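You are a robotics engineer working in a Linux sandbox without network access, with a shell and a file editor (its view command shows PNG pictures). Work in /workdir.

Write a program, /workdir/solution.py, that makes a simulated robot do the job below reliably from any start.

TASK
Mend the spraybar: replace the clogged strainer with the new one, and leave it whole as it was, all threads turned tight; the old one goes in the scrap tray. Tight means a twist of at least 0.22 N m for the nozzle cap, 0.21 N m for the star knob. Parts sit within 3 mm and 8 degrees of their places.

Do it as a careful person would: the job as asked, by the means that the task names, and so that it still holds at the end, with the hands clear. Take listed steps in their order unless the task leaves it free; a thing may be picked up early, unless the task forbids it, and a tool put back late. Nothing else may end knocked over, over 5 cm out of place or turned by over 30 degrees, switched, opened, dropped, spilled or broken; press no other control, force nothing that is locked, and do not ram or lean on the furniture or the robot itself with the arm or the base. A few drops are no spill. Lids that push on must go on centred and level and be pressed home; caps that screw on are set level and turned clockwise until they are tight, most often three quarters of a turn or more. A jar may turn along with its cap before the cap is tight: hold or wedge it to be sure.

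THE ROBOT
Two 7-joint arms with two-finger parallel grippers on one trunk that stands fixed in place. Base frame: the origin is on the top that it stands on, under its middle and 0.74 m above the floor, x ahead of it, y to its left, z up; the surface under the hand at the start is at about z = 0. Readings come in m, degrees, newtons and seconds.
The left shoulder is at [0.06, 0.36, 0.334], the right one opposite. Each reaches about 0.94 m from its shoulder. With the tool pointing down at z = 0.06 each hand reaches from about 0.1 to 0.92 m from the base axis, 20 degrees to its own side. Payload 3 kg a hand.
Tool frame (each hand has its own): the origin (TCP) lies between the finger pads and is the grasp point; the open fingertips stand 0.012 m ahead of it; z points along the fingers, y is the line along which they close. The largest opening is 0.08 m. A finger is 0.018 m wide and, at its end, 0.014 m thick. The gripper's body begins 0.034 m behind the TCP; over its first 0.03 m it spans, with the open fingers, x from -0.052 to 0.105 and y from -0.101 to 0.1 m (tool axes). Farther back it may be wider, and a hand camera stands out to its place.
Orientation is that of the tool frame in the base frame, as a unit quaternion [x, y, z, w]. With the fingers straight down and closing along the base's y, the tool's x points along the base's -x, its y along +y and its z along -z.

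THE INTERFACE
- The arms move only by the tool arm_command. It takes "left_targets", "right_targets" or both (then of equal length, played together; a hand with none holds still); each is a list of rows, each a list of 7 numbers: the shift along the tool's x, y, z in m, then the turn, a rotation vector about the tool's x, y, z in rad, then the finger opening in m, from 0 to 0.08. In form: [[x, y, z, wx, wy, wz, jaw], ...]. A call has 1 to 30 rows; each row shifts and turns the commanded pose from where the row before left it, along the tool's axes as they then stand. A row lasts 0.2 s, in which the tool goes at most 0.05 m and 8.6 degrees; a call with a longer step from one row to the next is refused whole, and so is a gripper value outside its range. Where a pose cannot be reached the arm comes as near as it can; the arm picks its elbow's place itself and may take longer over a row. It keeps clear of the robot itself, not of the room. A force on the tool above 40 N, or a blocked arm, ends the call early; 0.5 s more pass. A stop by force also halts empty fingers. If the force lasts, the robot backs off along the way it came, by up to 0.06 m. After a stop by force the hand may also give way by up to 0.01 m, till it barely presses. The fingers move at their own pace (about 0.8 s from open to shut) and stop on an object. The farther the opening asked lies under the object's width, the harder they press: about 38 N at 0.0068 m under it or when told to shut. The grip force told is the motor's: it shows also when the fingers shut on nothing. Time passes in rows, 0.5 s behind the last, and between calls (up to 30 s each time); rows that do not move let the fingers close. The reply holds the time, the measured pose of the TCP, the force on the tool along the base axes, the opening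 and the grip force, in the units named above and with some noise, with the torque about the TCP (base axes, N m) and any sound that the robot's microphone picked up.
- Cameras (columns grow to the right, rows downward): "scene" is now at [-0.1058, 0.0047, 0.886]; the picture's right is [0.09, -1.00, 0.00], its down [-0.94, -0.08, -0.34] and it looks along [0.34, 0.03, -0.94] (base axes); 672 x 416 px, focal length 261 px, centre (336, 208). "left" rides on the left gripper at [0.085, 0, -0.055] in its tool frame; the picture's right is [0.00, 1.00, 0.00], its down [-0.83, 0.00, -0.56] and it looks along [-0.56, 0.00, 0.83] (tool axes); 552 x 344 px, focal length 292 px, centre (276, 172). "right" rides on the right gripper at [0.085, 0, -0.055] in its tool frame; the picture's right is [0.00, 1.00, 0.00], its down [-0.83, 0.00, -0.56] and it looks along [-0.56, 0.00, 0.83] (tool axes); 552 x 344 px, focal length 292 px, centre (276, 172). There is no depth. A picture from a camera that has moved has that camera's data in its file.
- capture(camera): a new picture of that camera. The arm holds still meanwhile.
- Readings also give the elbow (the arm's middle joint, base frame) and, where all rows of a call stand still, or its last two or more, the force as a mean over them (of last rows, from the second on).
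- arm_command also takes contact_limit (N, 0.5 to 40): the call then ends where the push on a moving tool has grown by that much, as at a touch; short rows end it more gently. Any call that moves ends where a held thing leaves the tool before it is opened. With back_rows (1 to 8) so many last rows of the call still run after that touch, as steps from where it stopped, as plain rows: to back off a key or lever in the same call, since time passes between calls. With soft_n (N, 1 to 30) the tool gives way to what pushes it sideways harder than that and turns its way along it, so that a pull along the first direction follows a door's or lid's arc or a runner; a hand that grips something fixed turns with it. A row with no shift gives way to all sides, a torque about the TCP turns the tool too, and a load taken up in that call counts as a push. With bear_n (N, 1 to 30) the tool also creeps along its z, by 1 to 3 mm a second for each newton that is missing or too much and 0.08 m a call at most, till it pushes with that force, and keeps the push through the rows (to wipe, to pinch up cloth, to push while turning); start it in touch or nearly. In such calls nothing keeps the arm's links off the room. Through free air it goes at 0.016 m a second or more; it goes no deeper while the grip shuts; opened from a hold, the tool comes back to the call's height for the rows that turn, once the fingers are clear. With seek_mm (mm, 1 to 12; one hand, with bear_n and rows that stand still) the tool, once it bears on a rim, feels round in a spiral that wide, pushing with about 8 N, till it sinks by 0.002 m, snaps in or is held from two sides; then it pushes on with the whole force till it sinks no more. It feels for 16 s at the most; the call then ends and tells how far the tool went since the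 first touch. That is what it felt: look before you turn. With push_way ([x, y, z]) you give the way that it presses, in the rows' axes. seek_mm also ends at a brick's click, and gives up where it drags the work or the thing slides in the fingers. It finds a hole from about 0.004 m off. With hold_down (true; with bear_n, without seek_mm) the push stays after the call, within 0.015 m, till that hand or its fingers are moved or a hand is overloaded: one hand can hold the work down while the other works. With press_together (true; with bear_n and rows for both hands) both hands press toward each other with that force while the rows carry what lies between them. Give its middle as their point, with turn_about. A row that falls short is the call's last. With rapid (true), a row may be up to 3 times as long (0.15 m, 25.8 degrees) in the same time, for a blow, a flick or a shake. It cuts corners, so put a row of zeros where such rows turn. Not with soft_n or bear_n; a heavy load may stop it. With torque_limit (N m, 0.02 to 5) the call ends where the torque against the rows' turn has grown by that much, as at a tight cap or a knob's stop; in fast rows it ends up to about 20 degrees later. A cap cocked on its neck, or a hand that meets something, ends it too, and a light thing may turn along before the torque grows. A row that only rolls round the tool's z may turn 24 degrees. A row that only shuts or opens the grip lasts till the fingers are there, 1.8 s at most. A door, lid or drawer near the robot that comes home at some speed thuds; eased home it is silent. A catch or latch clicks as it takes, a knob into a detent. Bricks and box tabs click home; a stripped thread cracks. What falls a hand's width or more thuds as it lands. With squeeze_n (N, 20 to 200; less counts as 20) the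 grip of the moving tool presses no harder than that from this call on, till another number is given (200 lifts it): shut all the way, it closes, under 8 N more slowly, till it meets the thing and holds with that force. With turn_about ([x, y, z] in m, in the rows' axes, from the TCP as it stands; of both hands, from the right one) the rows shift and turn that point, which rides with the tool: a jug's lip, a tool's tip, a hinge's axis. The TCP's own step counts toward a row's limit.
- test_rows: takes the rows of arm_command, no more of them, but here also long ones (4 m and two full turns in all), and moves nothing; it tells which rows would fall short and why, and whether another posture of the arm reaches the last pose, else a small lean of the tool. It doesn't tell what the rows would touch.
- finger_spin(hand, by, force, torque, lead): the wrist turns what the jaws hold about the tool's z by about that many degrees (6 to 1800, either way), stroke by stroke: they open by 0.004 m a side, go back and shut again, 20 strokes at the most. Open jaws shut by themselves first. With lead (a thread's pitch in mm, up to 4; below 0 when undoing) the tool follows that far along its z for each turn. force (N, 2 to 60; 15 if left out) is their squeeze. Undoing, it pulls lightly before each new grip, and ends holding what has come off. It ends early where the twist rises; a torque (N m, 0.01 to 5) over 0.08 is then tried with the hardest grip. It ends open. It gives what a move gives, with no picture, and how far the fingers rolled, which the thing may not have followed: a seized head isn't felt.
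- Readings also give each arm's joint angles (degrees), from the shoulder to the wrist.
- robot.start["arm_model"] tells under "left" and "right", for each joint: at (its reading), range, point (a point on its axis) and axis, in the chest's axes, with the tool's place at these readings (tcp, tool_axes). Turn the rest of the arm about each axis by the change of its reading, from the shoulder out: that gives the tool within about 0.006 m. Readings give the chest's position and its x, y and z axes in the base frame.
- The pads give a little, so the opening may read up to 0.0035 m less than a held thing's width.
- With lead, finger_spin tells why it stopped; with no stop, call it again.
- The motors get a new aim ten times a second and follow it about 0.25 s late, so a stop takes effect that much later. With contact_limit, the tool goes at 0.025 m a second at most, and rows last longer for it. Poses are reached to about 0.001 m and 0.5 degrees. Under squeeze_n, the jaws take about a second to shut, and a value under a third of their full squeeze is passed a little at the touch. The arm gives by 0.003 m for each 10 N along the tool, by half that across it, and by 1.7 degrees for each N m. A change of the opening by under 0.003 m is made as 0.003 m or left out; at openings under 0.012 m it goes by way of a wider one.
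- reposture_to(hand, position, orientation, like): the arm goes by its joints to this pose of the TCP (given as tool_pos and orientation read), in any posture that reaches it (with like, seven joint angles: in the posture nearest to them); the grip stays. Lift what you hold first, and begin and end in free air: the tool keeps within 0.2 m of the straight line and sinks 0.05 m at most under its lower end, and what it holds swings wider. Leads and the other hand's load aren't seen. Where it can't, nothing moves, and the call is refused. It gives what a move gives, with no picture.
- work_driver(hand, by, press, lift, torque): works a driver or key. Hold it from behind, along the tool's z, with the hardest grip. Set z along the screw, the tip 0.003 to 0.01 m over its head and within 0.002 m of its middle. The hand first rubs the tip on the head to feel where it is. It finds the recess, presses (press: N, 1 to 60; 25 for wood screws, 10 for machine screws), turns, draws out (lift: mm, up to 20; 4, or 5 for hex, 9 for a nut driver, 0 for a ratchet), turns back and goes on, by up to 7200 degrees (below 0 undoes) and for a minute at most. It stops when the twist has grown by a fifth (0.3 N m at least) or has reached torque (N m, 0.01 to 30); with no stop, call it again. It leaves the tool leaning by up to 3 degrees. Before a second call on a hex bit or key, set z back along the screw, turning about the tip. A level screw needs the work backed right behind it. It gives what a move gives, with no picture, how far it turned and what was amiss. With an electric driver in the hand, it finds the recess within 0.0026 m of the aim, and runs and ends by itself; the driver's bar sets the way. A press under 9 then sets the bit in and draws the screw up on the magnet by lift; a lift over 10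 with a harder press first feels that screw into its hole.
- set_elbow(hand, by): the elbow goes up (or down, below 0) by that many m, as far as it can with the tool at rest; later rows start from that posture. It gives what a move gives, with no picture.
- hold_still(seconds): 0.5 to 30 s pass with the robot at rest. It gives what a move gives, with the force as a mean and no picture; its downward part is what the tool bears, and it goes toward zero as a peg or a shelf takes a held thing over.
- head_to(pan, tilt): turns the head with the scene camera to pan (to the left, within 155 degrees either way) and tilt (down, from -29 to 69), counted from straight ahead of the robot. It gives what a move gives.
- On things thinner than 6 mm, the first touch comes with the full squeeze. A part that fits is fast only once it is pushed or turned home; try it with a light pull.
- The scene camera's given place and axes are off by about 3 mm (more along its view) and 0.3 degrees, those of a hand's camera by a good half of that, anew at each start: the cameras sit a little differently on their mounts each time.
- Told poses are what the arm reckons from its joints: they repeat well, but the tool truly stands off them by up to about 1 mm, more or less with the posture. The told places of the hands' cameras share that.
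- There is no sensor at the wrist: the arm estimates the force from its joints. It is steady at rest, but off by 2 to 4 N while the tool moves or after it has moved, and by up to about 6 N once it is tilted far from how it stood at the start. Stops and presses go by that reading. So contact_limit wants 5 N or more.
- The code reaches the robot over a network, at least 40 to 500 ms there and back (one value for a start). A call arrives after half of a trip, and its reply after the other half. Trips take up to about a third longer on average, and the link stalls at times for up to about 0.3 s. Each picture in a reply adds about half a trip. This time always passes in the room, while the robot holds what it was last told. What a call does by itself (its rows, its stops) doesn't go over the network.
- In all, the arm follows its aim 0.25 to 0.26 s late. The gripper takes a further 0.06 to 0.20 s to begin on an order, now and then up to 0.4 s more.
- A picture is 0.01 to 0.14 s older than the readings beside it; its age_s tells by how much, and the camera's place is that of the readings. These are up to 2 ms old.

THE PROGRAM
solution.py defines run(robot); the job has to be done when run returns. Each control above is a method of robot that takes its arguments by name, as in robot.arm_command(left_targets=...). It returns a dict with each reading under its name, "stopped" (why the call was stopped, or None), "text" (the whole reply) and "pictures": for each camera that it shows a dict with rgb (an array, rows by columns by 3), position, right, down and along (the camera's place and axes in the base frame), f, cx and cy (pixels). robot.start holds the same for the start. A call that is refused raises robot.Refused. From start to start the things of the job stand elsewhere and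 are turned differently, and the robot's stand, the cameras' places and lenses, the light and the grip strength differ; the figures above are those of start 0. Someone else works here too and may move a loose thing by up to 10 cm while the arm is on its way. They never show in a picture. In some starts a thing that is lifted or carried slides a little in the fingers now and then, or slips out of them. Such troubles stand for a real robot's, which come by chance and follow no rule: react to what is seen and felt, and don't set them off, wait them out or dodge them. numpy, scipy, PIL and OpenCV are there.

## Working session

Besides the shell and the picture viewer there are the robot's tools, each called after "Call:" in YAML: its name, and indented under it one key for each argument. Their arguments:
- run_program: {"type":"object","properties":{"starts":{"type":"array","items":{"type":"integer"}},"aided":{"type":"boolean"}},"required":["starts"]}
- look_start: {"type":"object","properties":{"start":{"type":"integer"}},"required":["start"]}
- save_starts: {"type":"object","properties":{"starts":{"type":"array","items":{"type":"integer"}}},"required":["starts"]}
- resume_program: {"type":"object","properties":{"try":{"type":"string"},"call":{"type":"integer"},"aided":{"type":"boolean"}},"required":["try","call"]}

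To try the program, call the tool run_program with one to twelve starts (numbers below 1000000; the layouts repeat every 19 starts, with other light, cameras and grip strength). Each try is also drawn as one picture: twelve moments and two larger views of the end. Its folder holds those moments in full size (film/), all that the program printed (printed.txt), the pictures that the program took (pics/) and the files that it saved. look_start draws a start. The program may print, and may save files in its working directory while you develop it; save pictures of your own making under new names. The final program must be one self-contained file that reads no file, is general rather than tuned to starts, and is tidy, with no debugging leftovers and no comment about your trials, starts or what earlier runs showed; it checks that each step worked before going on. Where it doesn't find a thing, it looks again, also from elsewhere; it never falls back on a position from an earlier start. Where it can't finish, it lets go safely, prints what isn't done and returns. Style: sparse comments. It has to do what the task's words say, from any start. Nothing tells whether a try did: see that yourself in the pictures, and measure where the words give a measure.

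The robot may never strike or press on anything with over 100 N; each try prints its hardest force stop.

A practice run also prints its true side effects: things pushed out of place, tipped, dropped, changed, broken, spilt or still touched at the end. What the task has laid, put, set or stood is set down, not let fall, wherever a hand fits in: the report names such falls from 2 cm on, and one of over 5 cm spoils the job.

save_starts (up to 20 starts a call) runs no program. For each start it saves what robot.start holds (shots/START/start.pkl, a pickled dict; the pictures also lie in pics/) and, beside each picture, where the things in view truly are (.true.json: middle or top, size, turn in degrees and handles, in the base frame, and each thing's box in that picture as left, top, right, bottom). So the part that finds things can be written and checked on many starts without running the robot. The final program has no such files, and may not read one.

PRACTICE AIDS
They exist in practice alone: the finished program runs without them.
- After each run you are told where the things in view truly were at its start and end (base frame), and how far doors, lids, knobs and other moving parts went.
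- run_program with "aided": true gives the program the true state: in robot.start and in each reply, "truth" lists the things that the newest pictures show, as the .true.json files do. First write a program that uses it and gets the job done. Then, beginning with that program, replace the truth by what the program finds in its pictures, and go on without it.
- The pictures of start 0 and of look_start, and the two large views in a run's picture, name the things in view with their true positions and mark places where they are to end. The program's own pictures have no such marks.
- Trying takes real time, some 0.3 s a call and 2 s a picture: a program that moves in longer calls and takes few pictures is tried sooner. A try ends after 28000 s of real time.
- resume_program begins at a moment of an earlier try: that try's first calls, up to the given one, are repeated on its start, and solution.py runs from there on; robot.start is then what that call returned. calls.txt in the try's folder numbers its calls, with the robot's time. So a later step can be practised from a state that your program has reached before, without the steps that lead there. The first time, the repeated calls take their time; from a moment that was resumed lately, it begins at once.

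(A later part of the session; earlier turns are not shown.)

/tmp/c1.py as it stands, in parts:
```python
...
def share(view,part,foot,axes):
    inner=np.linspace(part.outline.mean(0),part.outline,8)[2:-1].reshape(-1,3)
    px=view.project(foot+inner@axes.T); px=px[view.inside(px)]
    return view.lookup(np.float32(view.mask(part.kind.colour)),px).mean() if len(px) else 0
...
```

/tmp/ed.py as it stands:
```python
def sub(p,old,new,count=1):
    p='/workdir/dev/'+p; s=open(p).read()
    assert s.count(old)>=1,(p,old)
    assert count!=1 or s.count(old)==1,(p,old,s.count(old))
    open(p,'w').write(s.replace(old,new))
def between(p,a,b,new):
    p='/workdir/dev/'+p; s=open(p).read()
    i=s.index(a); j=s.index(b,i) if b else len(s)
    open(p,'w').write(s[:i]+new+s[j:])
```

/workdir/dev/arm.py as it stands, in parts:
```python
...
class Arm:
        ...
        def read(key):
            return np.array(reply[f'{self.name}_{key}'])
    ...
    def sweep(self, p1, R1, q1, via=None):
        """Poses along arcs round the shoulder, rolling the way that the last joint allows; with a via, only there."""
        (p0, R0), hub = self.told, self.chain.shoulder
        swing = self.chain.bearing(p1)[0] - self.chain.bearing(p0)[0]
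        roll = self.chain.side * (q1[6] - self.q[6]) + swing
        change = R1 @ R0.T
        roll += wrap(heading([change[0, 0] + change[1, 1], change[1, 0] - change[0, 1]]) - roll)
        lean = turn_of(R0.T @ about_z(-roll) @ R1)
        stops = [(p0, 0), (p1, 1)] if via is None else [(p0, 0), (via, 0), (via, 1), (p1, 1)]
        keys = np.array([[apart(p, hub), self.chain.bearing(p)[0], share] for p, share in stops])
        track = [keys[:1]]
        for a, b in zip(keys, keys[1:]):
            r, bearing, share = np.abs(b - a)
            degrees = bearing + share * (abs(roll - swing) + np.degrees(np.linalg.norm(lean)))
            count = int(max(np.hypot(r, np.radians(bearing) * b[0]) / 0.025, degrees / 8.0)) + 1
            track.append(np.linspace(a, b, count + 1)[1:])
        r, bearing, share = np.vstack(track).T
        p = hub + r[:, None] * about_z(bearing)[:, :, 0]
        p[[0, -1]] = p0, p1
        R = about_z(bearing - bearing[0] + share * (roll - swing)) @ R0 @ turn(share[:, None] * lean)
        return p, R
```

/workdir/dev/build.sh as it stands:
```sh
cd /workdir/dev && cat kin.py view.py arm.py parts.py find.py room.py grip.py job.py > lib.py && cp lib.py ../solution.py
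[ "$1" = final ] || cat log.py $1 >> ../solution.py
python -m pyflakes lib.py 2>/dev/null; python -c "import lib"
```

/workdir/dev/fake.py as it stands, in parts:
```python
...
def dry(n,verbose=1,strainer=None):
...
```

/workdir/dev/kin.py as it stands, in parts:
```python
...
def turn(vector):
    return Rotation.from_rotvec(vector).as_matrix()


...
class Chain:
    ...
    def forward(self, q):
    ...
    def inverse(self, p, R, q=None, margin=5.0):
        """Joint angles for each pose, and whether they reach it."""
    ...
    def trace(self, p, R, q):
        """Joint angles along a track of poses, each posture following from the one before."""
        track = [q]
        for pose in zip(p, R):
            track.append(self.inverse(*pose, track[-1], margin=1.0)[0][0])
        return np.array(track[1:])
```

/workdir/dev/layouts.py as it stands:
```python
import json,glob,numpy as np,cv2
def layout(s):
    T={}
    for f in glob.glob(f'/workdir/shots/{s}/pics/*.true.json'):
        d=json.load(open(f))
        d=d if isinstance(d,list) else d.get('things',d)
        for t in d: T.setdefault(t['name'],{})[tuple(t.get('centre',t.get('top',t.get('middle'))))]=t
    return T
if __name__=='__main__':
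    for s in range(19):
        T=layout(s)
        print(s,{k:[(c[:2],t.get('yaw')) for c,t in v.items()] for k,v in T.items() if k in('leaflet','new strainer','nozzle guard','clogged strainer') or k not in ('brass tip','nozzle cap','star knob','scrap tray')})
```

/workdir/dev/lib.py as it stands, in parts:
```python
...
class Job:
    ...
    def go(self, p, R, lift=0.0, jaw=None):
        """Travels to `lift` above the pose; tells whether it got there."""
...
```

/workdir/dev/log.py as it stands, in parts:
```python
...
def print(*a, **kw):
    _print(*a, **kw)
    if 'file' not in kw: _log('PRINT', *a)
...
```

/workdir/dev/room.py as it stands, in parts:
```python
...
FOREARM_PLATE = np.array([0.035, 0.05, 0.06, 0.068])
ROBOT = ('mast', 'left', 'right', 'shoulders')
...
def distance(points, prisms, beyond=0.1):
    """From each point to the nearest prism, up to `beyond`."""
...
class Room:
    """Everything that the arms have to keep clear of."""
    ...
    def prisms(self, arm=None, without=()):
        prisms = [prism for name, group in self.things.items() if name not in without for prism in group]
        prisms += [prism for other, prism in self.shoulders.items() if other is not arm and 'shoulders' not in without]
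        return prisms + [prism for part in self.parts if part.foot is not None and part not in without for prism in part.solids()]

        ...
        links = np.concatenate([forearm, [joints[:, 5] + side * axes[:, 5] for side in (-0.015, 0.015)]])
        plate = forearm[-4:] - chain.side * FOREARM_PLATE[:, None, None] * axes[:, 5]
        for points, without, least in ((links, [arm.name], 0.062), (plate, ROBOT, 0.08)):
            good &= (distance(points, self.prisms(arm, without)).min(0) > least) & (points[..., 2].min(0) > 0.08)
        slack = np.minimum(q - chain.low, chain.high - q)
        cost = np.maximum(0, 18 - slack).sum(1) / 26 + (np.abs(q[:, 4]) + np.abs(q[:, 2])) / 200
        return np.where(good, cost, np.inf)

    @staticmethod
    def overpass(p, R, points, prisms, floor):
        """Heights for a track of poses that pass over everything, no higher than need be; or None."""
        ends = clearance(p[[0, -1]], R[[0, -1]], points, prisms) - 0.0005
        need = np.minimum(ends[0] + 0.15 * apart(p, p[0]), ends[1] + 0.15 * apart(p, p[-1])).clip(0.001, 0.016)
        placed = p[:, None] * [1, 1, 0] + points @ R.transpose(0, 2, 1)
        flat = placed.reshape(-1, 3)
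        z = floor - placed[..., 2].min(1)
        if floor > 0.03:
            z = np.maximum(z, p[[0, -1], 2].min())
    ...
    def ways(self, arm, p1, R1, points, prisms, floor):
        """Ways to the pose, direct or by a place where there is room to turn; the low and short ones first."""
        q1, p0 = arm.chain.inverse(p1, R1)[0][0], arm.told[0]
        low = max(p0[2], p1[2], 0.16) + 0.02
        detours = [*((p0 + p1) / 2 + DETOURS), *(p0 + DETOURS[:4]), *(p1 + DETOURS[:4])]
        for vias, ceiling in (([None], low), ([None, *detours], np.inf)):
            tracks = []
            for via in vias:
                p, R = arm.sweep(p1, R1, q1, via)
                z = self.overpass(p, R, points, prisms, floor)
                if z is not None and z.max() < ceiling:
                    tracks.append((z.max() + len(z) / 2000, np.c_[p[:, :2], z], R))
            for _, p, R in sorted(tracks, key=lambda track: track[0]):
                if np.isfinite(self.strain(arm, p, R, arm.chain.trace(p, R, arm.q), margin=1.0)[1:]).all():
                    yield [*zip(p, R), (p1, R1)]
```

```bash
cd /workdir/dev && export OMP_NUM_THREADS=1 && cat > /tmp/f2.py <<'E'
import sys; sys.path.insert(0,'/workdir/dev')
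from fake import *
st=Room.strain
def gaps(room,arm,q):
    c=arm.chain; joints,axes=c.forward(q)[2:]; forearm=np.linspace(joints[:,3],joints[:,5],8)
    links=np.concatenate([forearm,[joints[:,5]+k*axes[:,5] for k in (-.015,.015)]]); plate=forearm[-4:]-c.side*FOREARM_PLATE[:,None,None]*axes[:,5]
    G=dict(room.things); G['sh']=[v for a,v in room.shoulders.items() if a is not arm]; G.pop(arm.name)
    return {k:round(float(distance(links[:,1:],v).min()),3) for k,v in G.items() if distance(links[:,1:],v).min()<.07}, round(distance(plate[:,1:],room.prisms(arm,ROBOT)).min(),3)
def strain(room,arm,p,R,q=None,margin=5.0):
    out=st(room,arm,p,R,q,margin)
    if q is not None and not np.isfinite(out[1:]).all():
        c=arm.chain; q1=c.inverse(p[-1],R[-1])[0][0]; s=arm.q+np.linspace(0,1,len(p))[:,None]*(q1-arm.q)
        if np.isfinite(st(room,arm,p,R,s,margin)[1:]).all():
            k=np.flatnonzero(~np.isfinite(out))[-1]
            print('   rej',sys._getframe(4).f_code.co_name,sys._getframe(5).f_code.co_name,p[0],'->',p[-1],k,len(p),q[k].round(),gaps(room,arm,q),gaps(room,arm,c.inverse(p,R,s,1.0)[0]))
    return out
Room.strain=strain
for n in sys.argv[1:]: dry(int(n),0)
E
python /tmp/f2.py 0 5 9 11 12 6 2>&1 | cut -c1-230 | awk '{k=substr($0,1,70)} k!=p{print} {p=k}'
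```

```text
layout 0
   rej park bring [0.21  0.045 0.136] -> [0.12 0.12 0.09] 15 16 [106.  17. -21. 140.  15.  25.  57.] ({'mast': 0.05}, np.float64(0.1)) ({'mast': 0.067}, np.float64(0.1))
   rej park bring [0.21  0.045 0.138] -> [0.12  0.12  0.105] 21 22 [111.  15. -26. 140.  15.  27.  57.] ({'mast': 0.05}, np.float64(0.1)) ({'mast': 0.067}, np.float64(0.1))
   rej park bring [0.21  0.045 0.138] -> [0.12  0.12  0.105] 22 23 [120.  17. -35. 140.  21.  28.  53.] ({'mast': 0.041}, np.float64(0.1)) ({'mast': 0.067}, np.float64(0.1))
   rej park bring [0.21  0.045 0.138] -> [0.12  0.12  0.105] 22 23 [113.  16. -28. 140.  16.  27.  56.] ({'mast': 0.048}, np.float64(0.1)) ({'mast': 0.067}, np.float64(0.1))
   rej park bring [0.21  0.045 0.139] -> [0.12 0.12 0.09] 29 30 [ 96.  16. -12. 140.   8.  24.  62.] ({'mast': 0.061}, np.float64(0.1)) ({'mast': 0.067}, np.float64(0.1))
   rej park bring [0.21  0.045 0.138] -> [0.12  0.12  0.092] 24 25 [114.  18. -29. 140.  20.  26.  53.] ({'mast': 0.042}, np.float64(0.1)) ({'mast': 0.067}, np.float64(0.1))
   rej go park [0.21  0.045 0.136] -> [0.12 0.12 0.09] 15 16 [106.  17. -21. 140.  15.  25.  57.] ({'mast': 0.05}, np.float64(0.1)) ({'mast': 0.067}, np.float64(0.1))
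   rej go park [0.21  0.045 0.138] -> [0.12  0.12  0.105] 21 22 [111.  15. -26. 140.  15.  27.  57.] ({'mast': 0.05}, np.float64(0.1)) ({'mast': 0.067}, np.float64(0.1))
   rej go park [0.21  0.045 0.138] -> [0.12  0.12  0.105] 22 23 [120.  17. -35. 140.  21.  28.  53.] ({'mast': 0.041}, np.float64(0.1)) ({'mast': 0.067}, np.float64(0.1))
   rej go park [0.21  0.045 0.138] -> [0.12  0.12  0.105] 22 23 [113.  16. -28. 140.  16.  27.  56.] ({'mast': 0.048}, np.float64(0.1)) ({'mast': 0.067}, np.float64(0.1))
   rej go park [0.21  0.045 0.139] -> [0.12 0.12 0.09] 29 30 [ 96.  16. -12. 140.   8.  24.  62.] ({'mast': 0.061}, np.float64(0.1)) ({'mast': 0.067}, np.float64(0.1))
   rej go park [0.21  0.045 0.138] -> [0.12  0.12  0.092] 24 25 [114.  18. -29. 140.  20.  26.  53.] ({'mast': 0.042}, np.float64(0.1)) ({'mast': 0.067}, np.float64(0.1))
   rej go go_best [0.21  0.045 0.135] -> [0.12 0.12 0.09] 5 6 [107.  17. -22. 140.  16.  25.  57.] ({'mast': 0.049}, np.float64(0.1)) ({'mast': 0.067}, np.float64(0.1))
   rej go go_best [0.21  0.045 0.135] -> [0.12 0.12 0.08] 9 10 [107.  19. -21. 140.  17.  23.  55.] ({'mast': 0.047}, np.float64(0.1)) ({'mast': 0.067}, np.float64(0.1))
   rej go go_best [0.21  0.045 0.135] -> [0.12 0.12 0.08] 10 11 [107.  19. -21. 140.  17.  23.  55.] ({'mast': 0.047}, np.float64(0.1)) ({'mast': 0.067}, np.float64(0.1))
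   rej go go_best [0.21  0.045 0.135] -> [0.12  0.12  0.084] 10 11 [107.  18. -22. 140.  17.  24.  56.] ({'mast': 0.048}, np.float64(0.1)) ({'mast': 0.067}, np.float64(0.1))
   rej go go_best [0.21  0.045 0.135] -> [0.12 0.12 0.09] 14 15 [110.  18. -25. 140.  18.  25.  55.] ({'mast': 0.046}, np.float64(0.1)) ({'mast': 0.067}, np.float64(0.1))
   rej go go_best [0.21  0.045 0.135] -> [0.12 0.12 0.08] 15 16 [108.  19. -23. 140.  18.  24.  55.] ({'mast': 0.045}, np.float64(0.1)) ({'mast': 0.067}, np.float64(0.1))
   rej go go_best [0.21  0.045 0.135] -> [0.12 0.12 0.09] 17 18 [111.  18. -25. 140.  18.  25.  55.] ({'mast': 0.046}, np.float64(0.1)) ({'mast': 0.067}, np.float64(0.1))
   rej go go_best [0.21  0.045 0.135] -> [0.12  0.12  0.069] 17 18 [106.  21. -21. 139.  19.  22.  54.] ({'mast': 0.044}, np.float64(0.1)) ({'mast': 0.067}, np.float64(0.1))
   rej go go_best [0.21  0.045 0.135] -> [0.12  0.12  0.092] 12 13 [107.  17. -22. 140.  15.  25.  57.] ({'mast': 0.05}, np.float64(0.1)) ({'mast': 0.067}, np.float64(0.1))
   rej go go_best [0.21  0.045 0.135] -> [0.12  0.12  0.069] 20 21 [107.  21. -21. 139.  20.  22.  54.] ({'mast': 0.044}, np.float64(0.1)) ({'mast': 0.067}, np.float64(0.1))
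   rej go go_best [0.21  0.045 0.135] -> [0.12 0.12 0.08] 5 6 [108.  19. -23. 140.  18.  24.  70.] ({'mast': 0.045}, np.float64(0.1)) ({'mast': 0.067}, np.float64(0.1))
   rej go go_best [0.21  0.045 0.135] -> [0.12  0.12  0.084] 10 11 [109.  19. -24. 140.  18.  24.  70.] ({'mast': 0.045}, np.float64(0.1)) ({'mast': 0.067}, np.float64(0.1))
   rej go go_best [0.21  0.045 0.135] -> [0.12  0.12  0.093] 11 12 [110.  17. -25. 140.  17.  25.  70.] ({'mast': 0.047}, np.float64(0.1)) ({'mast': 0.067}, np.float64(0.1))
   rej go go_best [0.21  0.045 0.135] -> [0.12  0.12  0.084] 11 12 [109.  19. -24. 140.  18.  24.  70.] ({'mast': 0.045}, np.float64(0.1)) ({'mast': 0.067}, np.float64(0.1))
   rej go go_best [0.21  0.045 0.135] -> [0.12  0.12  0.057] 15 16 [106.  23. -20. 139.  21.  21.  67.] ({'mast': 0.041}, np.float64(0.1)) ({'mast': 0.067}, np.float64(0.1))
   rej go go_best [0.21  0.045 0.135] -> [0.12 0.12 0.08] 16 17 [111.  20. -25. 140.  21.  24.  68.] ({'mast': 0.042}, np.float64(0.1)) ({'mast': 0.067}, np.float64(0.1))
   rej go go_best [0.21  0.045 0.135] -> [0.12  0.12  0.069] 18 19 [112.  22. -25. 139.  24.  23.  66.] ({'mast': 0.037}, np.float64(0.1)) ({'mast': 0.067}, np.float64(0.1))
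   rej go go_best [0.21  0.045 0.135] -> [0.12  0.12  0.077] 13 14 [109.  20. -23. 140.  20.  23.  69.] ({'mast': 0.044}, np.float64(0.1)) ({'mast': 0.067}, np.float64(0.1))
   rej go go_best [0.21  0.045 0.135] -> [0.12  0.12  0.084] 21 22 [109.  19. -23. 140.  18.  24.  70.] ({'mast': 0.046}, np.float64(0.1)) ({'mast': 0.067}, np.float64(0.1))
   rej go go_best [0.21  0.045 0.135] -> [0.12  0.12  0.068] 6 7 [109.  21. -23. 139.  21.  22.  82.] ({'mast': 0.041}, np.float64(0.1)) ({'mast': 0.067}, np.float64(0.1))
   rej go go_best [0.21  0.045 0.135] -> [0.12  0.12  0.093] 12 13 [112.  18. -27. 140.  18.  25.  85.] ({'mast': 0.045}, np.float64(0.1)) ({'mast': 0.067}, np.float64(0.1))
   rej go go_best [0.21  0.045 0.135] -> [0.12  0.12  0.105] 13 14 [114.  16. -29. 140.  17.  27.  86.] ({'mast': 0.048}, np.float64(0.1)) ({'mast': 0.067}, np.float64(0.1))
   rej go go_best [0.21  0.045 0.135] -> [0.12  0.12  0.084] 13 14 [112.  19. -26. 140.  20.  24.  83.] ({'mast': 0.042}, np.float64(0.1)) ({'mast': 0.067}, np.float64(0.1))
   rej go go_best [0.21  0.045 0.135] -> [0.12  0.12  0.053] 15 16 [106.  24. -20. 139.  23.  21.  82.] ({'mast': 0.039}, np.float64(0.1)) ({'mast': 0.067}, np.float64(0.1))
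   rej go go_best [0.21  0.045 0.135] -> [0.12  0.12  0.063] 17 18 [104.  22. -18. 139.  18.  21.  85.] ({'mast': 0.045}, np.float64(0.1)) ({'mast': 0.067}, np.float64(0.1))
   rej go go_best [0.21  0.045 0.135] -> [0.12  0.12  0.093] 20 21 [114.  18. -29. 140.  20.  26.  83.] ({'mast': 0.043}, np.float64(0.1)) ({'mast': 0.067}, np.float64(0.1))
   rej go go_best [0.21  0.045 0.135] -> [0.12  0.12  0.069] 20 21 [113.  22. -26. 139.  25.  23.  80.] ({'mast': 0.035}, np.float64(0.1)) ({'mast': 0.067}, np.float64(0.1))
   rej go go_best [0.21  0.045 0.135] -> [0.12  0.12  0.093] 18 19 [114.  18. -29. 140.  20.  26.  84.] ({'mast': 0.043}, np.float64(0.1)) ({'mast': 0.067}, np.float64(0.1))
   rej go go_best [0.21  0.045 0.135] -> [0.12  0.12  0.056] 15 16 [109.  24. -23. 139.  25.  21.  80.] ({'mast': 0.036}, np.float64(0.1)) ({'mast': 0.067}, np.float64(0.1))
   rej go go_best [0.21  0.045 0.135] -> [0.12  0.12  0.093] 23 24 [110.  17. -25. 140.  17.  25.  85.] ({'mast': 0.047}, np.float64(0.1)) ({'mast': 0.067}, np.float64(0.1))
   rej go go_best [0.21  0.045 0.135] -> [0.12 0.12 0.09] 5 6 [107.  17. -22. 140.  16.  25.  57.] ({'mast': 0.049}, np.float64(0.1)) ({'mast': 0.067}, np.float64(0.1))
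   rej go go_best [0.21  0.045 0.135] -> [0.12 0.12 0.08] 9 10 [107.  19. -21. 140.  17.  23.  55.] ({'mast': 0.047}, np.float64(0.1)) ({'mast': 0.067}, np.float64(0.1))
   rej go go_best [0.21  0.045 0.135] -> [0.12 0.12 0.08] 10 11 [107.  19. -21. 140.  17.  23.  55.] ({'mast': 0.047}, np.float64(0.1)) ({'mast': 0.067}, np.float64(0.1))
   rej go go_best [0.21  0.045 0.135] -> [0.12  0.12  0.084] 10 11 [107.  18. -22. 140.  17.  24.  56.] ({'mast': 0.048}, np.float64(0.1)) ({'mast': 0.067}, np.float64(0.1))
   rej go go_best [0.21  0.045 0.135] -> [0.12 0.12 0.09] 14 15 [110.  18. -25. 140.  18.  25.  55.] ({'mast': 0.046}, np.float64(0.1)) ({'mast': 0.067}, np.float64(0.1))
   rej go go_best [0.21  0.045 0.135] -> [0.12 0.12 0.08] 15 16 [108.  19. -23. 140.  18.  24.  55.] ({'mast': 0.045}, np.float64(0.1)) ({'mast': 0.067}, np.float64(0.1))
   rej go go_best [0.21  0.045 0.135] -> [0.12 0.12 0.09] 17 18 [111.  18. -25. 140.  18.  25.  55.] ({'mast': 0.046}, np.float64(0.1)) ({'mast': 0.067}, np.float64(0.1))
   rej go go_best [0.21  0.045 0.135] -> [0.12  0.12  0.069] 17 18 [106.  21. -21. 139.  19.  22.  54.] ({'mast': 0.044}, np.float64(0.1)) ({'mast': 0.067}, np.float64(0.1))
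   rej go go_best [0.21  0.045 0.135] -> [0.12  0.12  0.092] 12 13 [107.  17. -22. 140.  15.  25.  57.] ({'mast': 0.05}, np.float64(0.1)) ({'mast': 0.067}, np.float64(0.1))
   rej go go_best [0.21  0.045 0.135] -> [0.12  0.12  0.069] 20 21 [107.  21. -21. 139.  20.  22.  54.] ({'mast': 0.044}, np.float64(0.1)) ({'mast': 0.067}, np.float64(0.1))
   rej go go_best [0.21  0.045 0.135] -> [0.12 0.12 0.08] 5 6 [108.  19. -23. 140.  18.  24.  70.] ({'mast': 0.045}, np.float64(0.1)) ({'mast': 0.067}, np.float64(0.1))
   rej go go_best [0.21  0.045 0.135] -> [0.12  0.12  0.084] 10 11 [109.  19. -24. 140.  18.  24.  70.] ({'mast': 0.045}, np.float64(0.1)) ({'mast': 0.067}, np.float64(0.1))
   rej go go_best [0.21  0.045 0.135] -> [0.12  0.12  0.093] 11 12 [110.  17. -25. 140.  17.  25.  70.] ({'mast': 0.047}, np.float64(0.1)) ({'mast': 0.067}, np.float64(0.1))
   rej go go_best [0.21  0.045 0.135] -> [0.12  0.12  0.084] 11 12 [109.  19. -24. 140.  18.  24.  70.] ({'mast': 0.045}, np.float64(0.1)) ({'mast': 0.067}, np.float64(0.1))
   rej go go_best [0.21  0.045 0.135] -> [0.12  0.12  0.057] 15 16 [106.  23. -20. 139.  21.  21.  67.] ({'mast': 0.041}, np.float64(0.1)) ({'mast': 0.067}, np.float64(0.1))
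   rej go go_best [0.21  0.045 0.135] -> [0.12 0.12 0.08] 16 17 [111.  20. -25. 140.  21.  24.  68.] ({'mast': 0.042}, np.float64(0.1)) ({'mast': 0.067}, np.float64(0.1))
   rej go go_best [0.21  0.045 0.135] -> [0.12  0.12  0.069] 18 19 [112.  22. -25. 139.  24.  23.  66.] ({'mast': 0.037}, np.float64(0.1)) ({'mast': 0.067}, np.float64(0.1))
   rej go go_best [0.21  0.045 0.135] -> [0.12  0.12  0.077] 13 14 [109.  20. -23. 140.  20.  23.  69.] ({'mast': 0.044}, np.float64(0.1)) ({'mast': 0.067}, np.float64(0.1))
   rej go go_best [0.21  0.045 0.135] -> [0.12  0.12  0.084] 21 22 [109.  19. -23. 140.  18.  24.  70.] ({'mast': 0.046}, np.float64(0.1)) ({'mast': 0.067}, np.float64(0.1))
   rej go go_best [0.21  0.045 0.135] -> [0.12  0.12  0.068] 6 7 [109.  21. -23. 139.  21.  22.  82.] ({'mast': 0.041}, np.float64(0.1)) ({'mast': 0.067}, np.float64(0.1))
   rej go go_best [0.21  0.045 0.135] -> [0.12  0.12  0.093] 12 13 [112.  18. -27. 140.  18.  25.  85.] ({'mast': 0.045}, np.float64(0.1)) ({'mast': 0.067}, np.float64(0.1))
   rej go go_best [0.21  0.045 0.135] -> [0.12  0.12  0.105] 13 14 [114.  16. -29. 140.  17.  27.  86.] ({'mast': 0.048}, np.float64(0.1)) ({'mast': 0.067}, np.float64(0.1))
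   rej go go_best [0.21  0.045 0.135] -> [0.12  0.12  0.084] 13 14 [112.  19. -26. 140.  20.  24.  83.] ({'mast': 0.042}, np.float64(0.1)) ({'mast': 0.067}, np.float64(0.1))
   rej go go_best [0.21  0.045 0.135] -> [0.12  0.12  0.053] 15 16 [106.  24. -20. 139.  23.  21.  82.] ({'mast': 0.039}, np.float64(0.1)) ({'mast': 0.067}, np.float64(0.1))
   rej go go_best [0.21  0.045 0.135] -> [0.12  0.12  0.063] 17 18 [104.  22. -18. 139.  18.  21.  85.] ({'mast': 0.045}, np.float64(0.1)) ({'mast': 0.067}, np.float64(0.1))
   rej go go_best [0.21  0.045 0.135] -> [0.12  0.12  0.093] 20 21 [114.  18. -29. 140.  20.  26.  83.] ({'mast': 0.043}, np.float64(0.1)) ({'mast': 0.067}, np.float64(0.1))
   rej go go_best [0.21  0.045 0.135] -> [0.12  0.12  0.069] 20 21 [113.  22. -26. 139.  25.  23.  80.] ({'mast': 0.035}, np.float64(0.1)) ({'mast': 0.067}, np.float64(0.1))
   rej go go_best [0.21  0.045 0.135] -> [0.12  0.12  0.093] 18 19 [114.  18. -29. 140.  20.  26.  84.] ({'mast': 0.043}, np.float64(0.1)) ({'mast': 0.067}, np.float64(0.1))
   rej go go_best [0.21  0.045 0.135] -> [0.12  0.12  0.056] 15 16 [109.  24. -23. 139.  25.  21.  80.] ({'mast': 0.036}, np.float64(0.1)) ({'mast': 0.067}, np.float64(0.1))
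   rej go go_best [0.21  0.045 0.135] -> [0.12  0.12  0.093] 23 24 [110.  17. -25. 140.  17.  25.  85.] ({'mast': 0.047}, np.float64(0.1)) ({'mast': 0.067}, np.float64(0.1))
   rej go go_best [0.21  0.045 0.135] -> [0.12 0.12 0.08] 5 6 [107.  19. -22. 140.  18.  24.  60.] ({'mast': 0.046}, np.float64(0.1)) ({'mast': 0.067}, np.float64(0.1))
   rej go go_best [0.21  0.045 0.135] -> [0.12 0.12 0.08] 9 10 [107.  19. -22. 140.  18.  24.  60.] ({'mast': 0.046}, np.float64(0.1)) ({'mast': 0.067}, np.float64(0.1))
   rej go go_best [0.21  0.045 0.135] -> [0.12 0.12 0.08] 10 11 [107.  19. -22. 140.  18.  24.  60.] ({'mast': 0.046}, np.float64(0.1)) ({'mast': 0.067}, np.float64(0.1))
   rej go go_best [0.21  0.045 0.135] -> [0.12  0.12  0.084] 10 11 [108.  18. -22. 140.  17.  24.  60.] ({'mast': 0.047}, np.float64(0.1)) ({'mast': 0.067}, np.float64(0.1))
   rej go go_best [0.21  0.045 0.135] -> [0.12  0.12  0.082] 14 15 [109.  19. -24. 140.  19.  24.  59.] ({'mast': 0.045}, np.float64(0.1)) ({'mast': 0.067}, np.float64(0.1))
   rej go go_best [0.21  0.045 0.135] -> [0.12 0.12 0.08] 15 16 [109.  19. -24. 140.  19.  24.  59.] ({'mast': 0.044}, np.float64(0.1)) ({'mast': 0.067}, np.float64(0.1))
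   rej go go_best [0.21  0.045 0.135] -> [0.12 0.12 0.08] 17 18 [110.  20. -25. 140.  20.  24.  58.] ({'mast': 0.043}, np.float64(0.1)) ({'mast': 0.067}, np.float64(0.1))
   rej go go_best [0.21  0.045 0.135] -> [0.12  0.12  0.069] 17 18 [107.  21. -22. 139.  20.  22.  58.] ({'mast': 0.042}, np.float64(0.1)) ({'mast': 0.067}, np.float64(0.1))
   rej go go_best [0.21  0.045 0.135] -> [0.12  0.12  0.092] 12 13 [108.  17. -23. 140.  16.  25.  61.] ({'mast': 0.049}, np.float64(0.1)) ({'mast': 0.067}, np.float64(0.1))
   rej go go_best [0.21  0.045 0.135] -> [0.12 0.12 0.08] 20 21 [108.  19. -22. 140.  18.  24.  60.] ({'mast': 0.046}, np.float64(0.1)) ({'mast': 0.067}, np.float64(0.1))
   rej go go_best [0.21  0.045 0.135] -> [0.12 0.12 0.08] 5 6 [109.  19. -23. 140.  19.  24.  74.] ({'mast': 0.045}, np.float64(0.1)) ({'mast': 0.067}, np.float64(0.1))
   rej go go_best [0.21  0.045 0.135] -> [0.12  0.12  0.093] 11 12 [111.  17. -25. 140.  17.  25.  75.] ({'mast': 0.047}, np.float64(0.1)) ({'mast': 0.067}, np.float64(0.1))
   rej go go_best [0.21  0.045 0.135] -> [0.12  0.12  0.093] 12 13 [111.  17. -26. 140.  18.  25.  75.] ({'mast': 0.046}, np.float64(0.1)) ({'mast': 0.067}, np.float64(0.1))
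   rej go go_best [0.21  0.045 0.135] -> [0.12  0.12  0.084] 12 13 [110.  19. -25. 140.  19.  24.  74.] ({'mast': 0.044}, np.float64(0.1)) ({'mast': 0.067}, np.float64(0.1))
   rej go go_best [0.21  0.045 0.135] -> [0.12  0.12  0.057] 16 17 [105.  23. -19. 139.  21.  21.  73.] ({'mast': 0.042}, np.float64(0.1)) ({'mast': 0.067}, np.float64(0.1))
< truncated lines 89-158 >
..., 'guard': 0.27, 'cap': 0.14, 'tip': 0.13, 'clogg': 0.16, 'new s': 0.14}
layout 9
   rej park bring [0.26  0.145 0.114] -> [0.16  0.14  0.039] 37 38 [107.  30. -25. 132.  32.  23.  71.] ({'mast': 0.045}, np.float64(0.1)) ({}, np.float64(0.1))
   rej park bring [0.26  0.145 0.117] -> [0.16  0.14  0.039] 41 42 [116.  32. -32. 131.  40.  26.  65.] ({'mast': 0.028}, np.float64(0.1)) ({}, np.float64(0.1))
   rej park bring [0.26  0.145 0.114] -> [0.16  0.14  0.072] 41 42 [106.  24. -24. 134.  23.  26.  77.] ({'mast': 0.058}, np.float64(0.1)) ({}, np.float64(0.1))
   rej park bring [0.26  0.145 0.115] -> [0.16  0.14  0.072] 45 46 [115.  26. -33. 133.  31.  28.  72.] ({'mast': 0.044}, np.float64(0.1)) ({}, np.float64(0.1))
   rej park bring [0.26  0.145 0.116] -> [0.16  0.14  0.072] 49 50 [122.  29. -39. 133.  38.  30.  67.] ({'mast': 0.031}, np.float64(0.1)) ({}, np.float64(0.1))
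   rej go park [0.26  0.145 0.114] -> [0.16  0.14  0.039] 37 38 [107.  30. -25. 132.  32.  23.  71.] ({'mast': 0.045}, np.float64(0.1)) ({}, np.float64(0.1))
   rej go park [0.26  0.145 0.117] -> [0.16  0.14  0.039] 41 42 [116.  32. -32. 131.  40.  26.  65.] ({'mast': 0.028}, np.float64(0.1)) ({}, np.float64(0.1))
   rej go park [0.26  0.145 0.114] -> [0.16  0.14  0.072] 41 42 [106.  24. -24. 134.  23.  26.  77.] ({'mast': 0.058}, np.float64(0.1)) ({}, np.float64(0.1))
   rej go park [0.26  0.145 0.115] -> [0.16  0.14  0.072] 45 46 [115.  26. -33. 133.  31.  28.  72.] ({'mast': 0.044}, np.float64(0.1)) ({}, np.float64(0.1))
   rej go park [0.26  0.145 0.116] -> [0.16  0.14  0.072] 49 50 [122.  29. -39. 133.  38.  30.  67.] ({'mast': 0.031}, np.float64(0.1)) ({}, np.float64(0.1))
   rej go go_best [0.263 0.145 0.121] -> [0.16  0.14  0.052] 30 31 [110.  28. -28. 133.  31.  25.  71.] ({'mast': 0.044}, np.float64(0.1)) ({}, np.float64(0.1))
   rej go go_best [0.263 0.145 0.121] -> [0.16  0.14  0.052] 34 35 [120.  32. -37. 132.  42.  28.  64.] ({'mast': 0.025}, np.float64(0.1)) ({}, np.float64(0.1))
   rej go go_best [0.263 0.145 0.121] -> [0.16  0.14  0.072] 34 35 [112.  25. -30. 134.  28.  27.  74.] ({'mast': 0.049}, np.float64(0.1)) ({}, np.float64(0.1))
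   rej go go_best [0.263 0.145 0.121] -> [0.16  0.14  0.072] 37 38 [114.  26. -32. 133.  31.  27.  72.] ({'mast': 0.044}, np.float64(0.1)) ({}, np.float64(0.1))
   rej go go_best [0.263 0.145 0.121] -> [0.16  0.14  0.072] 42 43 [123.  29. -40. 133.  39.  30.  67.] ({'mast': 0.029}, np.float64(0.1)) ({}, np.float64(0.1))
   rows 1073 cpu 9 ikfails 0 gaps [0.123 0.104] top {'right': 0.14, 'left ': 0.14, 'guard': 0.14, 'cap': 0.14, 'tip': 0.12, 'clogg': 0.16, 'new s': 0.13}
layout 11
   rej park bring [ 0.26  -0.088  0.138] -> [ 0.42  -0.24   0.034] 13 14 [ 45.  52.  17.  88. -20.  43.  55.] ({'leaflet': 0.056}, np.float64(0.1)) ({'leaflet': 0.066}, np.float64(0.1))
   rej park bring [ 0.26  -0.088  0.138] -> [ 0.42  -0.24   0.034] 14 15 [ 45.  52.  17.  88. -19.  43.  55.] ({'leaflet': 0.056}, np.float64(0.1)) ({'leaflet': 0.066}, np.float64(0.1))
   rej park bring [ 0.26  -0.088  0.138] -> [ 0.42  -0.24   0.034] 17 18 [ 45.  52.  17.  88. -20.  43.  55.] ({'leaflet': 0.056}, np.float64(0.1)) ({'leaflet': 0.066}, np.float64(0.1))
   rej park bring [ 0.26  -0.088  0.138] -> [ 0.42  -0.24   0.034] 19 20 [ 45.  52.  16.  88. -19.  43.  55.] ({'leaflet': 0.057}, np.float64(0.1)) ({'leaflet': 0.066}, np.float64(0.1))
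   rej park bring [ 0.26  -0.088  0.138] -> [ 0.42  -0.24   0.034] 17 18 [ 45.  52.  17.  88. -20.  43.  55.] ({'leaflet': 0.056}, np.float64(0.1)) ({'leaflet': 0.066}, np.float64(0.1))
   rej park bring [ 0.26  -0.088  0.138] -> [ 0.48  -0.28   0.034] 10 14 [ 53.  51.   7.  88.  -8.  42. 117.] ({'leaflet': 0.055}, np.float64(0.1)) ({}, np.float64(0.1))
   rej park bring [0.26  0.288 0.136] -> [0.14  0.08  0.034] 25 26 [ 92.  22. -10. 145.  16.  13.  83.] ({'mast': 0.061}, np.float64(0.1)) ({}, np.float64(0.1))
   rej park bring [0.26  0.145 0.136] -> [0.18  0.1   0.059] 17 18 [120.  27. -39. 139.  42.  26.  31.] ({'mast': 0.051}, np.float64(0.1)) ({}, np.float64(0.1))
   rej park bring [0.26  0.145 0.136] -> [0.2   0.18  0.061] 17 18 [116.  37. -39. 122.  41.  35.  33.] ({'mast': 0.031}, np.float64(0.1)) ({}, np.float64(0.1))
   rej park bring [0.26  0.145 0.139] -> [0.2   0.18  0.042] 23 24 [117.  40. -39. 121.  46.  34.  30.] ({'mast': 0.018}, np.float64(0.1)) ({}, np.float64(0.1))
   rej park bring [0.26  0.145 0.139] -> [0.2   0.18  0.067] 25 26 [117.  36. -40. 122.  41.  35.  33.] ({'mast': 0.03}, np.float64(0.1)) ({}, np.float64(0.1))
   rej park bring [0.26  0.145 0.138] -> [0.2   0.18  0.116] 23 24 [124.  32. -48. 124.  37.  40.  36.] ({'mast': 0.036}, np.float64(0.1)) ({}, np.float64(0.1))
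   rej park bring [0.26  0.145 0.138] -> [0.2   0.18  0.114] 25 26 [124.  32. -48. 124.  37.  40.  35.] ({'mast': 0.035}, np.float64(0.1)) ({}, np.float64(0.1))
   rej park bring [0.26  0.145 0.139] -> [0.2   0.18  0.079] 26 27 [107.  30. -30. 124.  28.  32.  41.] ({'mast': 0.058}, np.float64(0.1)) ({}, np.float64(0.1))
   rej park bring [0.26  0.145 0.139] -> [ 0.54  -0.4    0.042] 28 36 [ 56.  21. -34. 148.  39.  18. -48.] ({}, np.float64(0.068)) ({}, np.float64(0.1))
   rej go park [0.26  0.145 0.136] -> [0.18  0.1   0.059] 17 18 [120.  27. -39. 139.  42.  26.  31.] ({'mast': 0.051}, np.float64(0.1)) ({}, np.float64(0.1))
   rej park bring [0.26  0.145 0.115] -> [0.12  0.06  0.039] 16 17 [  84.   19.   -2.  150.    3.   11. -160.] ({'mast': 0.059}, np.float64(0.1)) ({'mast': 0.063}, np.float64(0.1))
   rej park bring [0.26  0.145 0.114] -> [0.18  0.2   0.123] 18 19 [125.  33. -48. 120.  37.  42.  53.] ({'mast': 0.02}, np.float64(0.1)) ({}, np.float64(0.1))
   rej park bring [0.26  0.145 0.117] -> [0.18  0.2   0.039] 24 25 [119.  43. -40. 118.  47.  37.  47.] ({'mast': 0.004}, np.float64(0.1)) ({}, np.float64(0.1))
   rej park bring [0.26  0.145 0.117] -> [0.18  0.2   0.039] 26 27 [118.  43. -39. 118.  46.  36.  48.] ({'mast': 0.008}, np.float64(0.1)) ({}, np.float64(0.1))
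   rej park bring [0.26  0.145 0.114] -> [0.18  0.2   0.123] 18 19 [125.  33. -48. 120.  37.  42.  53.] ({'mast': 0.02}, np.float64(0.1)) ({}, np.float64(0.1))
   rej park bring [0.26  0.145 0.116] -> [0.18  0.2   0.093] 24 25 [124.  37. -45. 120.  41.  40.  51.] ({'mast': 0.012}, np.float64(0.1)) ({}, np.float64(0.1))
   rej park bring [0.26  0.145 0.116] -> [0.18  0.2   0.049] 27 28 [112.  38. -32. 119.  37.  33.  53.] ({'mast': 0.027}, np.float64(0.1)) ({}, np.float64(0.1))
   rej park bring [0.26  0.145 0.116] -> [0.18  0.2   0.097] 26 27 [124.  36. -46. 120.  41.  41.  51.] ({'mast': 0.013}, np.float64(0.1)) ({}, np.float64(0.1))
   rej park bring [0.26  0.145 0.117] -> [0.18  0.2   0.049] 29 30 [108.  36. -28. 120.  32.  32.  56.] ({'mast': 0.037}, np.float64(0.1)) ({}, np.float64(0.1))
   rej park bring [0.26  0.145 0.117] -> [0.18  0.2   0.085] 33 34 [124.  38. -46. 119.  43.  40.  49.] ({'mast': 0.008}, np.float64(0.1)) ({}, np.float64(0.1))
   rej park bring [0.26  0.145 0.116] -> [0.18  0.2   0.093] 26 27 [123.  36. -44. 120.  40.  40.  51.] ({'mast': 0.015}, np.float64(0.1)) ({}, np.float64(0.1))
   rej park bring [0.26  0.145 0.117] -> [0.18  0.2   0.062] 33 34 [101.  32. -22. 121.  23.  31.  62.] ({'mast': 0.054}, np.float64(0.1)) ({}, np.float64(0.1))
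   rej park bring [0.26  0.145 0.147] -> [0.18  0.2   0.068] 30 31 [116.  37. -37. 120.  38.  36.  52.] ({'mast': 0.021}, np.float64(0.1)) ({}, np.float64(0.1))
   rej park bring [0.26  0.145 0.147] -> [0.18  0.2   0.105] 35 36 [123.  35. -45. 120.  38.  41.  52.] ({'mast': 0.018}, np.float64(0.1)) ({}, np.float64(0.1))
   rej go park [0.26  0.145 0.115] -> [0.12  0.06  0.039] 16 17 [  84.   19.   -2.  150.    3.   11. -160.] ({'mast': 0.059}, np.float64(0.1)) ({'mast': 0.063}, np.float64(0.1))
   rows 1203 cpu 19 ikfails 11 gaps [0.135 0.108] top {'right': 0.14, 'left ': 0.14, 'guard': 0.3, 'cap': 0.14, 'tip': 0.12, 'clogg': 0.16, 'new s': 0.16}
layout 12
   rej park bring [0.21  0.238 0.138] -> [0.4   0.3   0.034] 9 10 [ 49.  60.  19.  73. -21.  51. -92.] ({'leaflet': 0.056}, np.float64(0.1)) ({}, np.float64(0.1))
   rej park bring [0.21  0.238 0.137] -> [0.4   0.3   0.034] 17 18 [ 49.  60.  19.  73. -21.  51. -92.] ({'leaflet': 0.056}, np.float64(0.1)) ({}, np.float64(0.1))
   rej park bring [0.21  0.238 0.138] -> [0.4   0.3   0.034] 16 17 [ 49.  60.  20.  73. -22.  51. -92.] ({'leaflet': 0.056}, np.float64(0.1)) ({}, np.float64(0.1))
   rej park bring [0.21  0.238 0.138] -> [0.4   0.3   0.034] 18 19 [ 49.  60.  19.  73. -22.  51. -92.] ({'leaflet': 0.056}, np.float64(0.1)) ({}, np.float64(0.1))
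   rej park bring [0.21  0.238 0.138] -> [0.4   0.3   0.034] 19 20 [ 49.  60.  19.  73. -22.  51. -92.] ({'leaflet': 0.056}, np.float64(0.1)) ({}, np.float64(0.1))
   rej park bring [0.21  0.095 0.137] -> [0.12  0.12  0.069] 7 8 [100.  20. -15. 140.  14.  22.  73.] ({'mast': 0.052}, np.float64(0.1)) ({'mast': 0.067}, np.float64(0.1))
   rej park bring [0.21  0.095 0.137] -> [0.12 0.12 0.09] 12 13 [101.  17. -17. 140.  12.  24.  74.] ({'mast': 0.055}, np.float64(0.1)) ({'mast': 0.067}, np.float64(0.1))
   rej park bring [0.21  0.095 0.139] -> [0.12  0.12  0.057] 16 17 [ 94.  21.  -9. 139.  10.  20.  75.] ({'mast': 0.057}, np.float64(0.1)) ({'mast': 0.067}, np.float64(0.1))
   rej park bring [0.21  0.095 0.138] -> [0.12 0.12 0.09] 15 16 [105.  17. -20. 140.  14.  24.  73.] ({'mast': 0.052}, np.float64(0.1)) ({'mast': 0.067}, np.float64(0.1))
   rej park bring [0.21  0.095 0.138] -> [0.12 0.12 0.08] 16 17 [103.  19. -18. 140.  15.  23.  72.] ({'mast': 0.051}, np.float64(0.1)) ({'mast': 0.067}, np.float64(0.1))
   rej park bring [0.21  0.095 0.139] -> [0.12  0.12  0.069] 17 18 [ 94.  20.  -9. 140.   9.  21.  77.] ({'mast': 0.06}, np.float64(0.1)) ({'mast': 0.067}, np.float64(0.1))
   rej park bring [0.21  0.095 0.138] -> [0.12 0.12 0.09] 19 20 [107.  17. -22. 140.  16.  25.  72.] ({'mast': 0.05}, np.float64(0.1)) ({'mast': 0.067}, np.float64(0.1))
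   rej park bring [0.21  0.095 0.139] -> [0.12  0.12  0.091] 22 23 [105.  17. -21. 140.  14.  25.  73.] ({'mast': 0.052}, np.float64(0.1)) ({'mast': 0.067}, np.float64(0.1))
   rej park bring [0.21  0.095 0.139] -> [0.12 0.12 0.08] 21 22 [106.  19. -21. 140.  17.  23.  71.] ({'mast': 0.048}, np.float64(0.1)) ({'mast': 0.067}, np.float64(0.1))
   rej park bring [0.21  0.095 0.138] -> [0.12  0.12  0.091] 24 25 [102.  17. -17. 140.  12.  24.  75.] ({'mast': 0.056}, np.float64(0.1)) ({'mast': 0.067}, np.float64(0.1))
   rej park bring [0.21  0.095 0.116] -> [0.12  0.12  0.066] 4 5 [104.  21. -18. 139.  18.  22.  55.] ({'mast': 0.047}, np.float64(0.1)) ({'mast': 0.067}, np.float64(0.1))
   rej park bring [0.21  0.095 0.115] -> [0.12  0.12  0.078] 9 10 [104.  19. -19. 140.  16.  23.  57.] ({'mast': 0.049}, np.float64(0.1)) ({'mast': 0.067}, np.float64(0.1))
   rej park bring [0.21  0.095 0.116] -> [0.12  0.12  0.063] 12 13 [103.  21. -17. 139.  18.  21.  55.] ({'mast': 0.046}, np.float64(0.1)) ({'mast': 0.067}, np.float64(0.1))
   rej park bring [0.21  0.095 0.116] -> [0.12  0.12  0.063] 16 17 [103.  21. -17. 139.  18.  21.  55.] ({'mast': 0.047}, np.float64(0.1)) ({'mast': 0.067}, np.float64(0.1))
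   rej park bring [0.21  0.095 0.116] -> [0.12  0.12  0.072] 13 14 [104.  20. -19. 140.  17.  22.  56.] ({'mast': 0.048}, np.float64(0.1)) ({'mast': 0.067}, np.float64(0.1))
   rej park bring [0.21  0.095 0.117] -> [0.12 0.12 0.09] 14 15 [113.  18. -27. 140.  20.  25.  54.] ({'mast': 0.043}, np.float64(0.1)) ({'mast': 0.067}, np.float64(0.1))
   rej park bring [0.21  0.095 0.117] -> [0.12 0.12 0.09] 19 20 [110.  18. -25. 140.  18.  25.  55.] ({'mast': 0.046}, np.float64(0.1)) ({'mast': 0.067}, np.float64(0.1))
   rej park bring [0.21  0.095 0.117] -> [0.12  0.12  0.092] 18 19 [105.  17. -20. 140.  14.  25.  58.] ({'mast': 0.053}, np.float64(0.1)) ({'mast': 0.067}, np.float64(0.1))
   rej park bring [0.21  0.095 0.116] -> [0.12  0.12  0.059] 21 22 [105.  22. -19. 139.  20.  21.  53.] ({'mast': 0.043}, np.float64(0.1)) ({'mast': 0.067}, np.float64(0.1))
   rej go go_best [0.21  0.095 0.121] -> [0.12  0.16  0.125] 28 29 [ 95.  16. -11. 133.   6.  32.  94.] ({'mast': 0.059}, np.float64(0.1)) ({'mast': 0.068}, np.float64(0.1))
   rej go go_best [0.21  0.095 0.121] -> [0.12  0.16  0.105] 33 34 [ 95.  19. -11. 133.   7.  29.  93.] ({'mast': 0.057}, np.float64(0.1)) ({'mast': 0.068}, np.float64(0.1))
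   rej go go_best [0.21  0.095 0.121] -> [0.12  0.16  0.105] 35 36 [104.  19. -19. 133.  13.  30.  89.] ({'mast': 0.048}, np.float64(0.1)) ({'mast': 0.068}, np.float64(0.1))
   rows 1016 cpu 9 ikfails 0 gaps [0.087 0.106] top {'right': 0.14, 'left ': 0.14, 'guard': 0.19, 'cap': 0.14, 'tip': 0.12, 'clogg': 0.16, 'new s': 0.13}
layout 6
   rej park bring [0.31  0.145 0.113] -> [0.12 0.06 0.04] 8 9 [  83.   19.   -1.  150.    1.   11. -159.] ({'mast': 0.062}, np.float64(0.1)) ({'mast': 0.063}, np.float64(0.1))
   rej park bring [0.31  0.145 0.117] -> [0.12 0.06 0.04] 12 13 [  83.   19.   -1.  150.    1.   11. -159.] ({'mast': 0.062}, np.float64(0.1)) ({'mast': 0.063}, np.float64(0.1))
   rej park bring [0.31  0.145 0.117] -> [0.12 0.06 0.04] 12 13 [  84.   19.   -1.  150.    2.   11. -160.] ({'mast': 0.061}, np.float64(0.1)) ({'mast': 0.063}, np.float64(0.1))
   rej park bring [0.31  0.145 0.113] -> [0.24  0.16  0.063] 29 30 [109.  34. -36. 124.  38.  33.  15.] ({'mast': 0.06}, np.float64(0.1)) ({}, np.float64(0.1))
   rej park bring [0.31  0.145 0.117] -> [0.24 0.16 0.05] 34 35 [114.  39. -41. 123.  46.  35.  10.] ({'mast': 0.036}, np.float64(0.1)) ({}, np.float64(0.1))
   rej go park [0.31  0.145 0.113] -> [0.12 0.06 0.04] 8 9 [  83.   19.   -1.  150.    1.   11. -159.] ({'mast': 0.062}, np.float64(0.1)) ({'mast': 0.063}, np.float64(0.1))
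   rej go park [0.31  0.145 0.117] -> [0.12 0.06 0.04] 12 13 [  83.   19.   -1.  150.    1.   11. -159.] ({'mast': 0.062}, np.float64(0.1)) ({'mast': 0.063}, np.float64(0.1))
   rej go park [0.31  0.145 0.117] -> [0.12 0.06 0.04] 12 13 [  84.   19.   -1.  150.    2.   11. -160.] ({'mast': 0.061}, np.float64(0.1)) ({'mast': 0.063}, np.float64(0.1))
   rej go go_best [ 0.336 -0.234  0.073] -> [0.244 0.282 0.091] 28 29 [111.  47. -40. 102.  32.  40.  42.] ({'mast': 0.023, 'sh': 0.068}, np.float64(0.1)) ({}, np.float64(0.1))
   rej go go_best [ 0.336 -0.234  0.073] -> [0.244 0.282 0.091] 38 39 [112.  47. -40. 102.  33.  41.  42.] ({'mast': 0.021, 'sh': 0.067}, np.float64(0.1)) ({}, np.float64(0.1))
   rej go go_best [ 0.336 -0.234  0.073] -> [0.244 0.282 0.072] 36 37 [113.  51. -42. 101.  38.  41.  39.] ({'mast': 0.011, 'sh': 0.063}, np.float64(0.1)) ({}, np.float64(0.1))
   rej go go_best [ 0.336 -0.234  0.073] -> [0.244 0.282 0.072] 38 39 [115.  52. -44. 100.  41.  42.  38.] ({'mast': 0.006, 'sh': 0.062}, np.float64(0.1)) ({}, np.float64(0.1))
   rows 1038 cpu 10 ikfails 0 gaps [0.147 0.147] top {'right': 0.14, 'left ': 0.14, 'guard': 0.14, 'cap': 0.14, 'tip': 0.12, 'clogg': 0.15, 'new s': 0.14}
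```

```bash
cd /workdir && export OMP_NUM_THREADS=1 && python - <<'E'
exec(open('/tmp/ed.py').read())
sub('arm.py',"turn(share[:, None] * lean)\n        return p, R","turn(share[:, None] * lean)\n        return p, R, self.q + share[:, None] * (q1 - self.q)")
sub('room.py',"p, R = arm.sweep(p1, R1, q1, via)","p, R, seeds = arm.sweep(p1, R1, q1, via)")
sub('room.py',"np.c_[p[:, :2], z], R))","np.c_[p[:, :2], z], R, seeds))")
sub('room.py',"""            for _, p, R in sorted(tracks, key=lambda track: track[0]):
                if np.isfinite(self.strain(arm, p, R, arm.chain.trace(p, R, arm.q), margin=1.0)[1:]).all():""","""            for _, p, R, seeds in sorted(tracks, key=lambda track: track[0]):
                if np.isfinite(self.strain(arm, p, R, seeds, margin=1.0)[1:]).all():
                    clear = self.forearm_clear(arm, arm.chain.trace(p, R, arm.q), ROBOT)
                    if clear[clear.argmax():].all():""")
sub('room.py',"                    yield [*zip(p, R), (p1, R1)]","                        yield [*zip(p, R), (p1, R1)]")
between('room.py','    def strain(','    @staticmethod\n    def overpass','''    def forearm_clear(self, arm, q, without):
        joints, axes = arm.chain.forward(q)[2:]
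        forearm = np.linspace(joints[:, 3], joints[:, 5], 8)
        links = np.concatenate([forearm, [joints[:, 5] + side * axes[:, 5] for side in (-0.015, 0.015)]])
        plate = forearm[-4:] - arm.chain.side * FOREARM_PLATE[:, None, None] * axes[:, 5]
        return ((distance(links, self.prisms(arm, without)).min(0) > 0.062) & (distance(plate, self.prisms(arm, ROBOT)).min(0) > 0.08)
                & (np.concatenate([links, plate])[..., 2].min(0) > 0.08))

    def strain(self, arm, p, R, q=None, margin=5.0):
        """A cost for the arm's posture at each pose, infinite where the arm can't go."""
        q, good = arm.chain.inverse(p, R, q, margin)
        slack = np.minimum(q - arm.chain.low, arm.chain.high - q)
        cost = np.maximum(0, 18 - slack).sum(1) / 26 + (np.abs(q[:, 4]) + np.abs(q[:, 2])) / 200
        return np.where(good & self.forearm_clear(arm, q, [arm.name]), cost, np.inf)

''')
E
sh dev/build.sh; cd dev; (python fake.py 1 0 1 2 3 4 5 6 7 8 9 > /tmp/dA.txt 2>&1 &  python fake.py 1 10 11 12 13 14 15 16 17 18 > /tmp/dB.txt 2>&1; wait); cat /tmp/dA.txt /tmp/dB.txt > /tmp/dry1.txt; diff <(sed 's/cpu [0-9]*//' /tmp/dry0.txt) <(sed 's/cpu [0-9]*//' /tmp/dry1.txt) | cut -c1-120 | head -20; grep -o "cpu [0-9]*" /tmp/dry1.txt | tr '\n' ' '
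```

```text
cpu 9 cpu 8 cpu 8 cpu 7 cpu 7 cpu 14 cpu 15 cpu 6 cpu 6 cpu 7 cpu 13 cpu 16 cpu 8 cpu 7 cpu 15 cpu 7 cpu 6 cpu 6 cpu 7 
```

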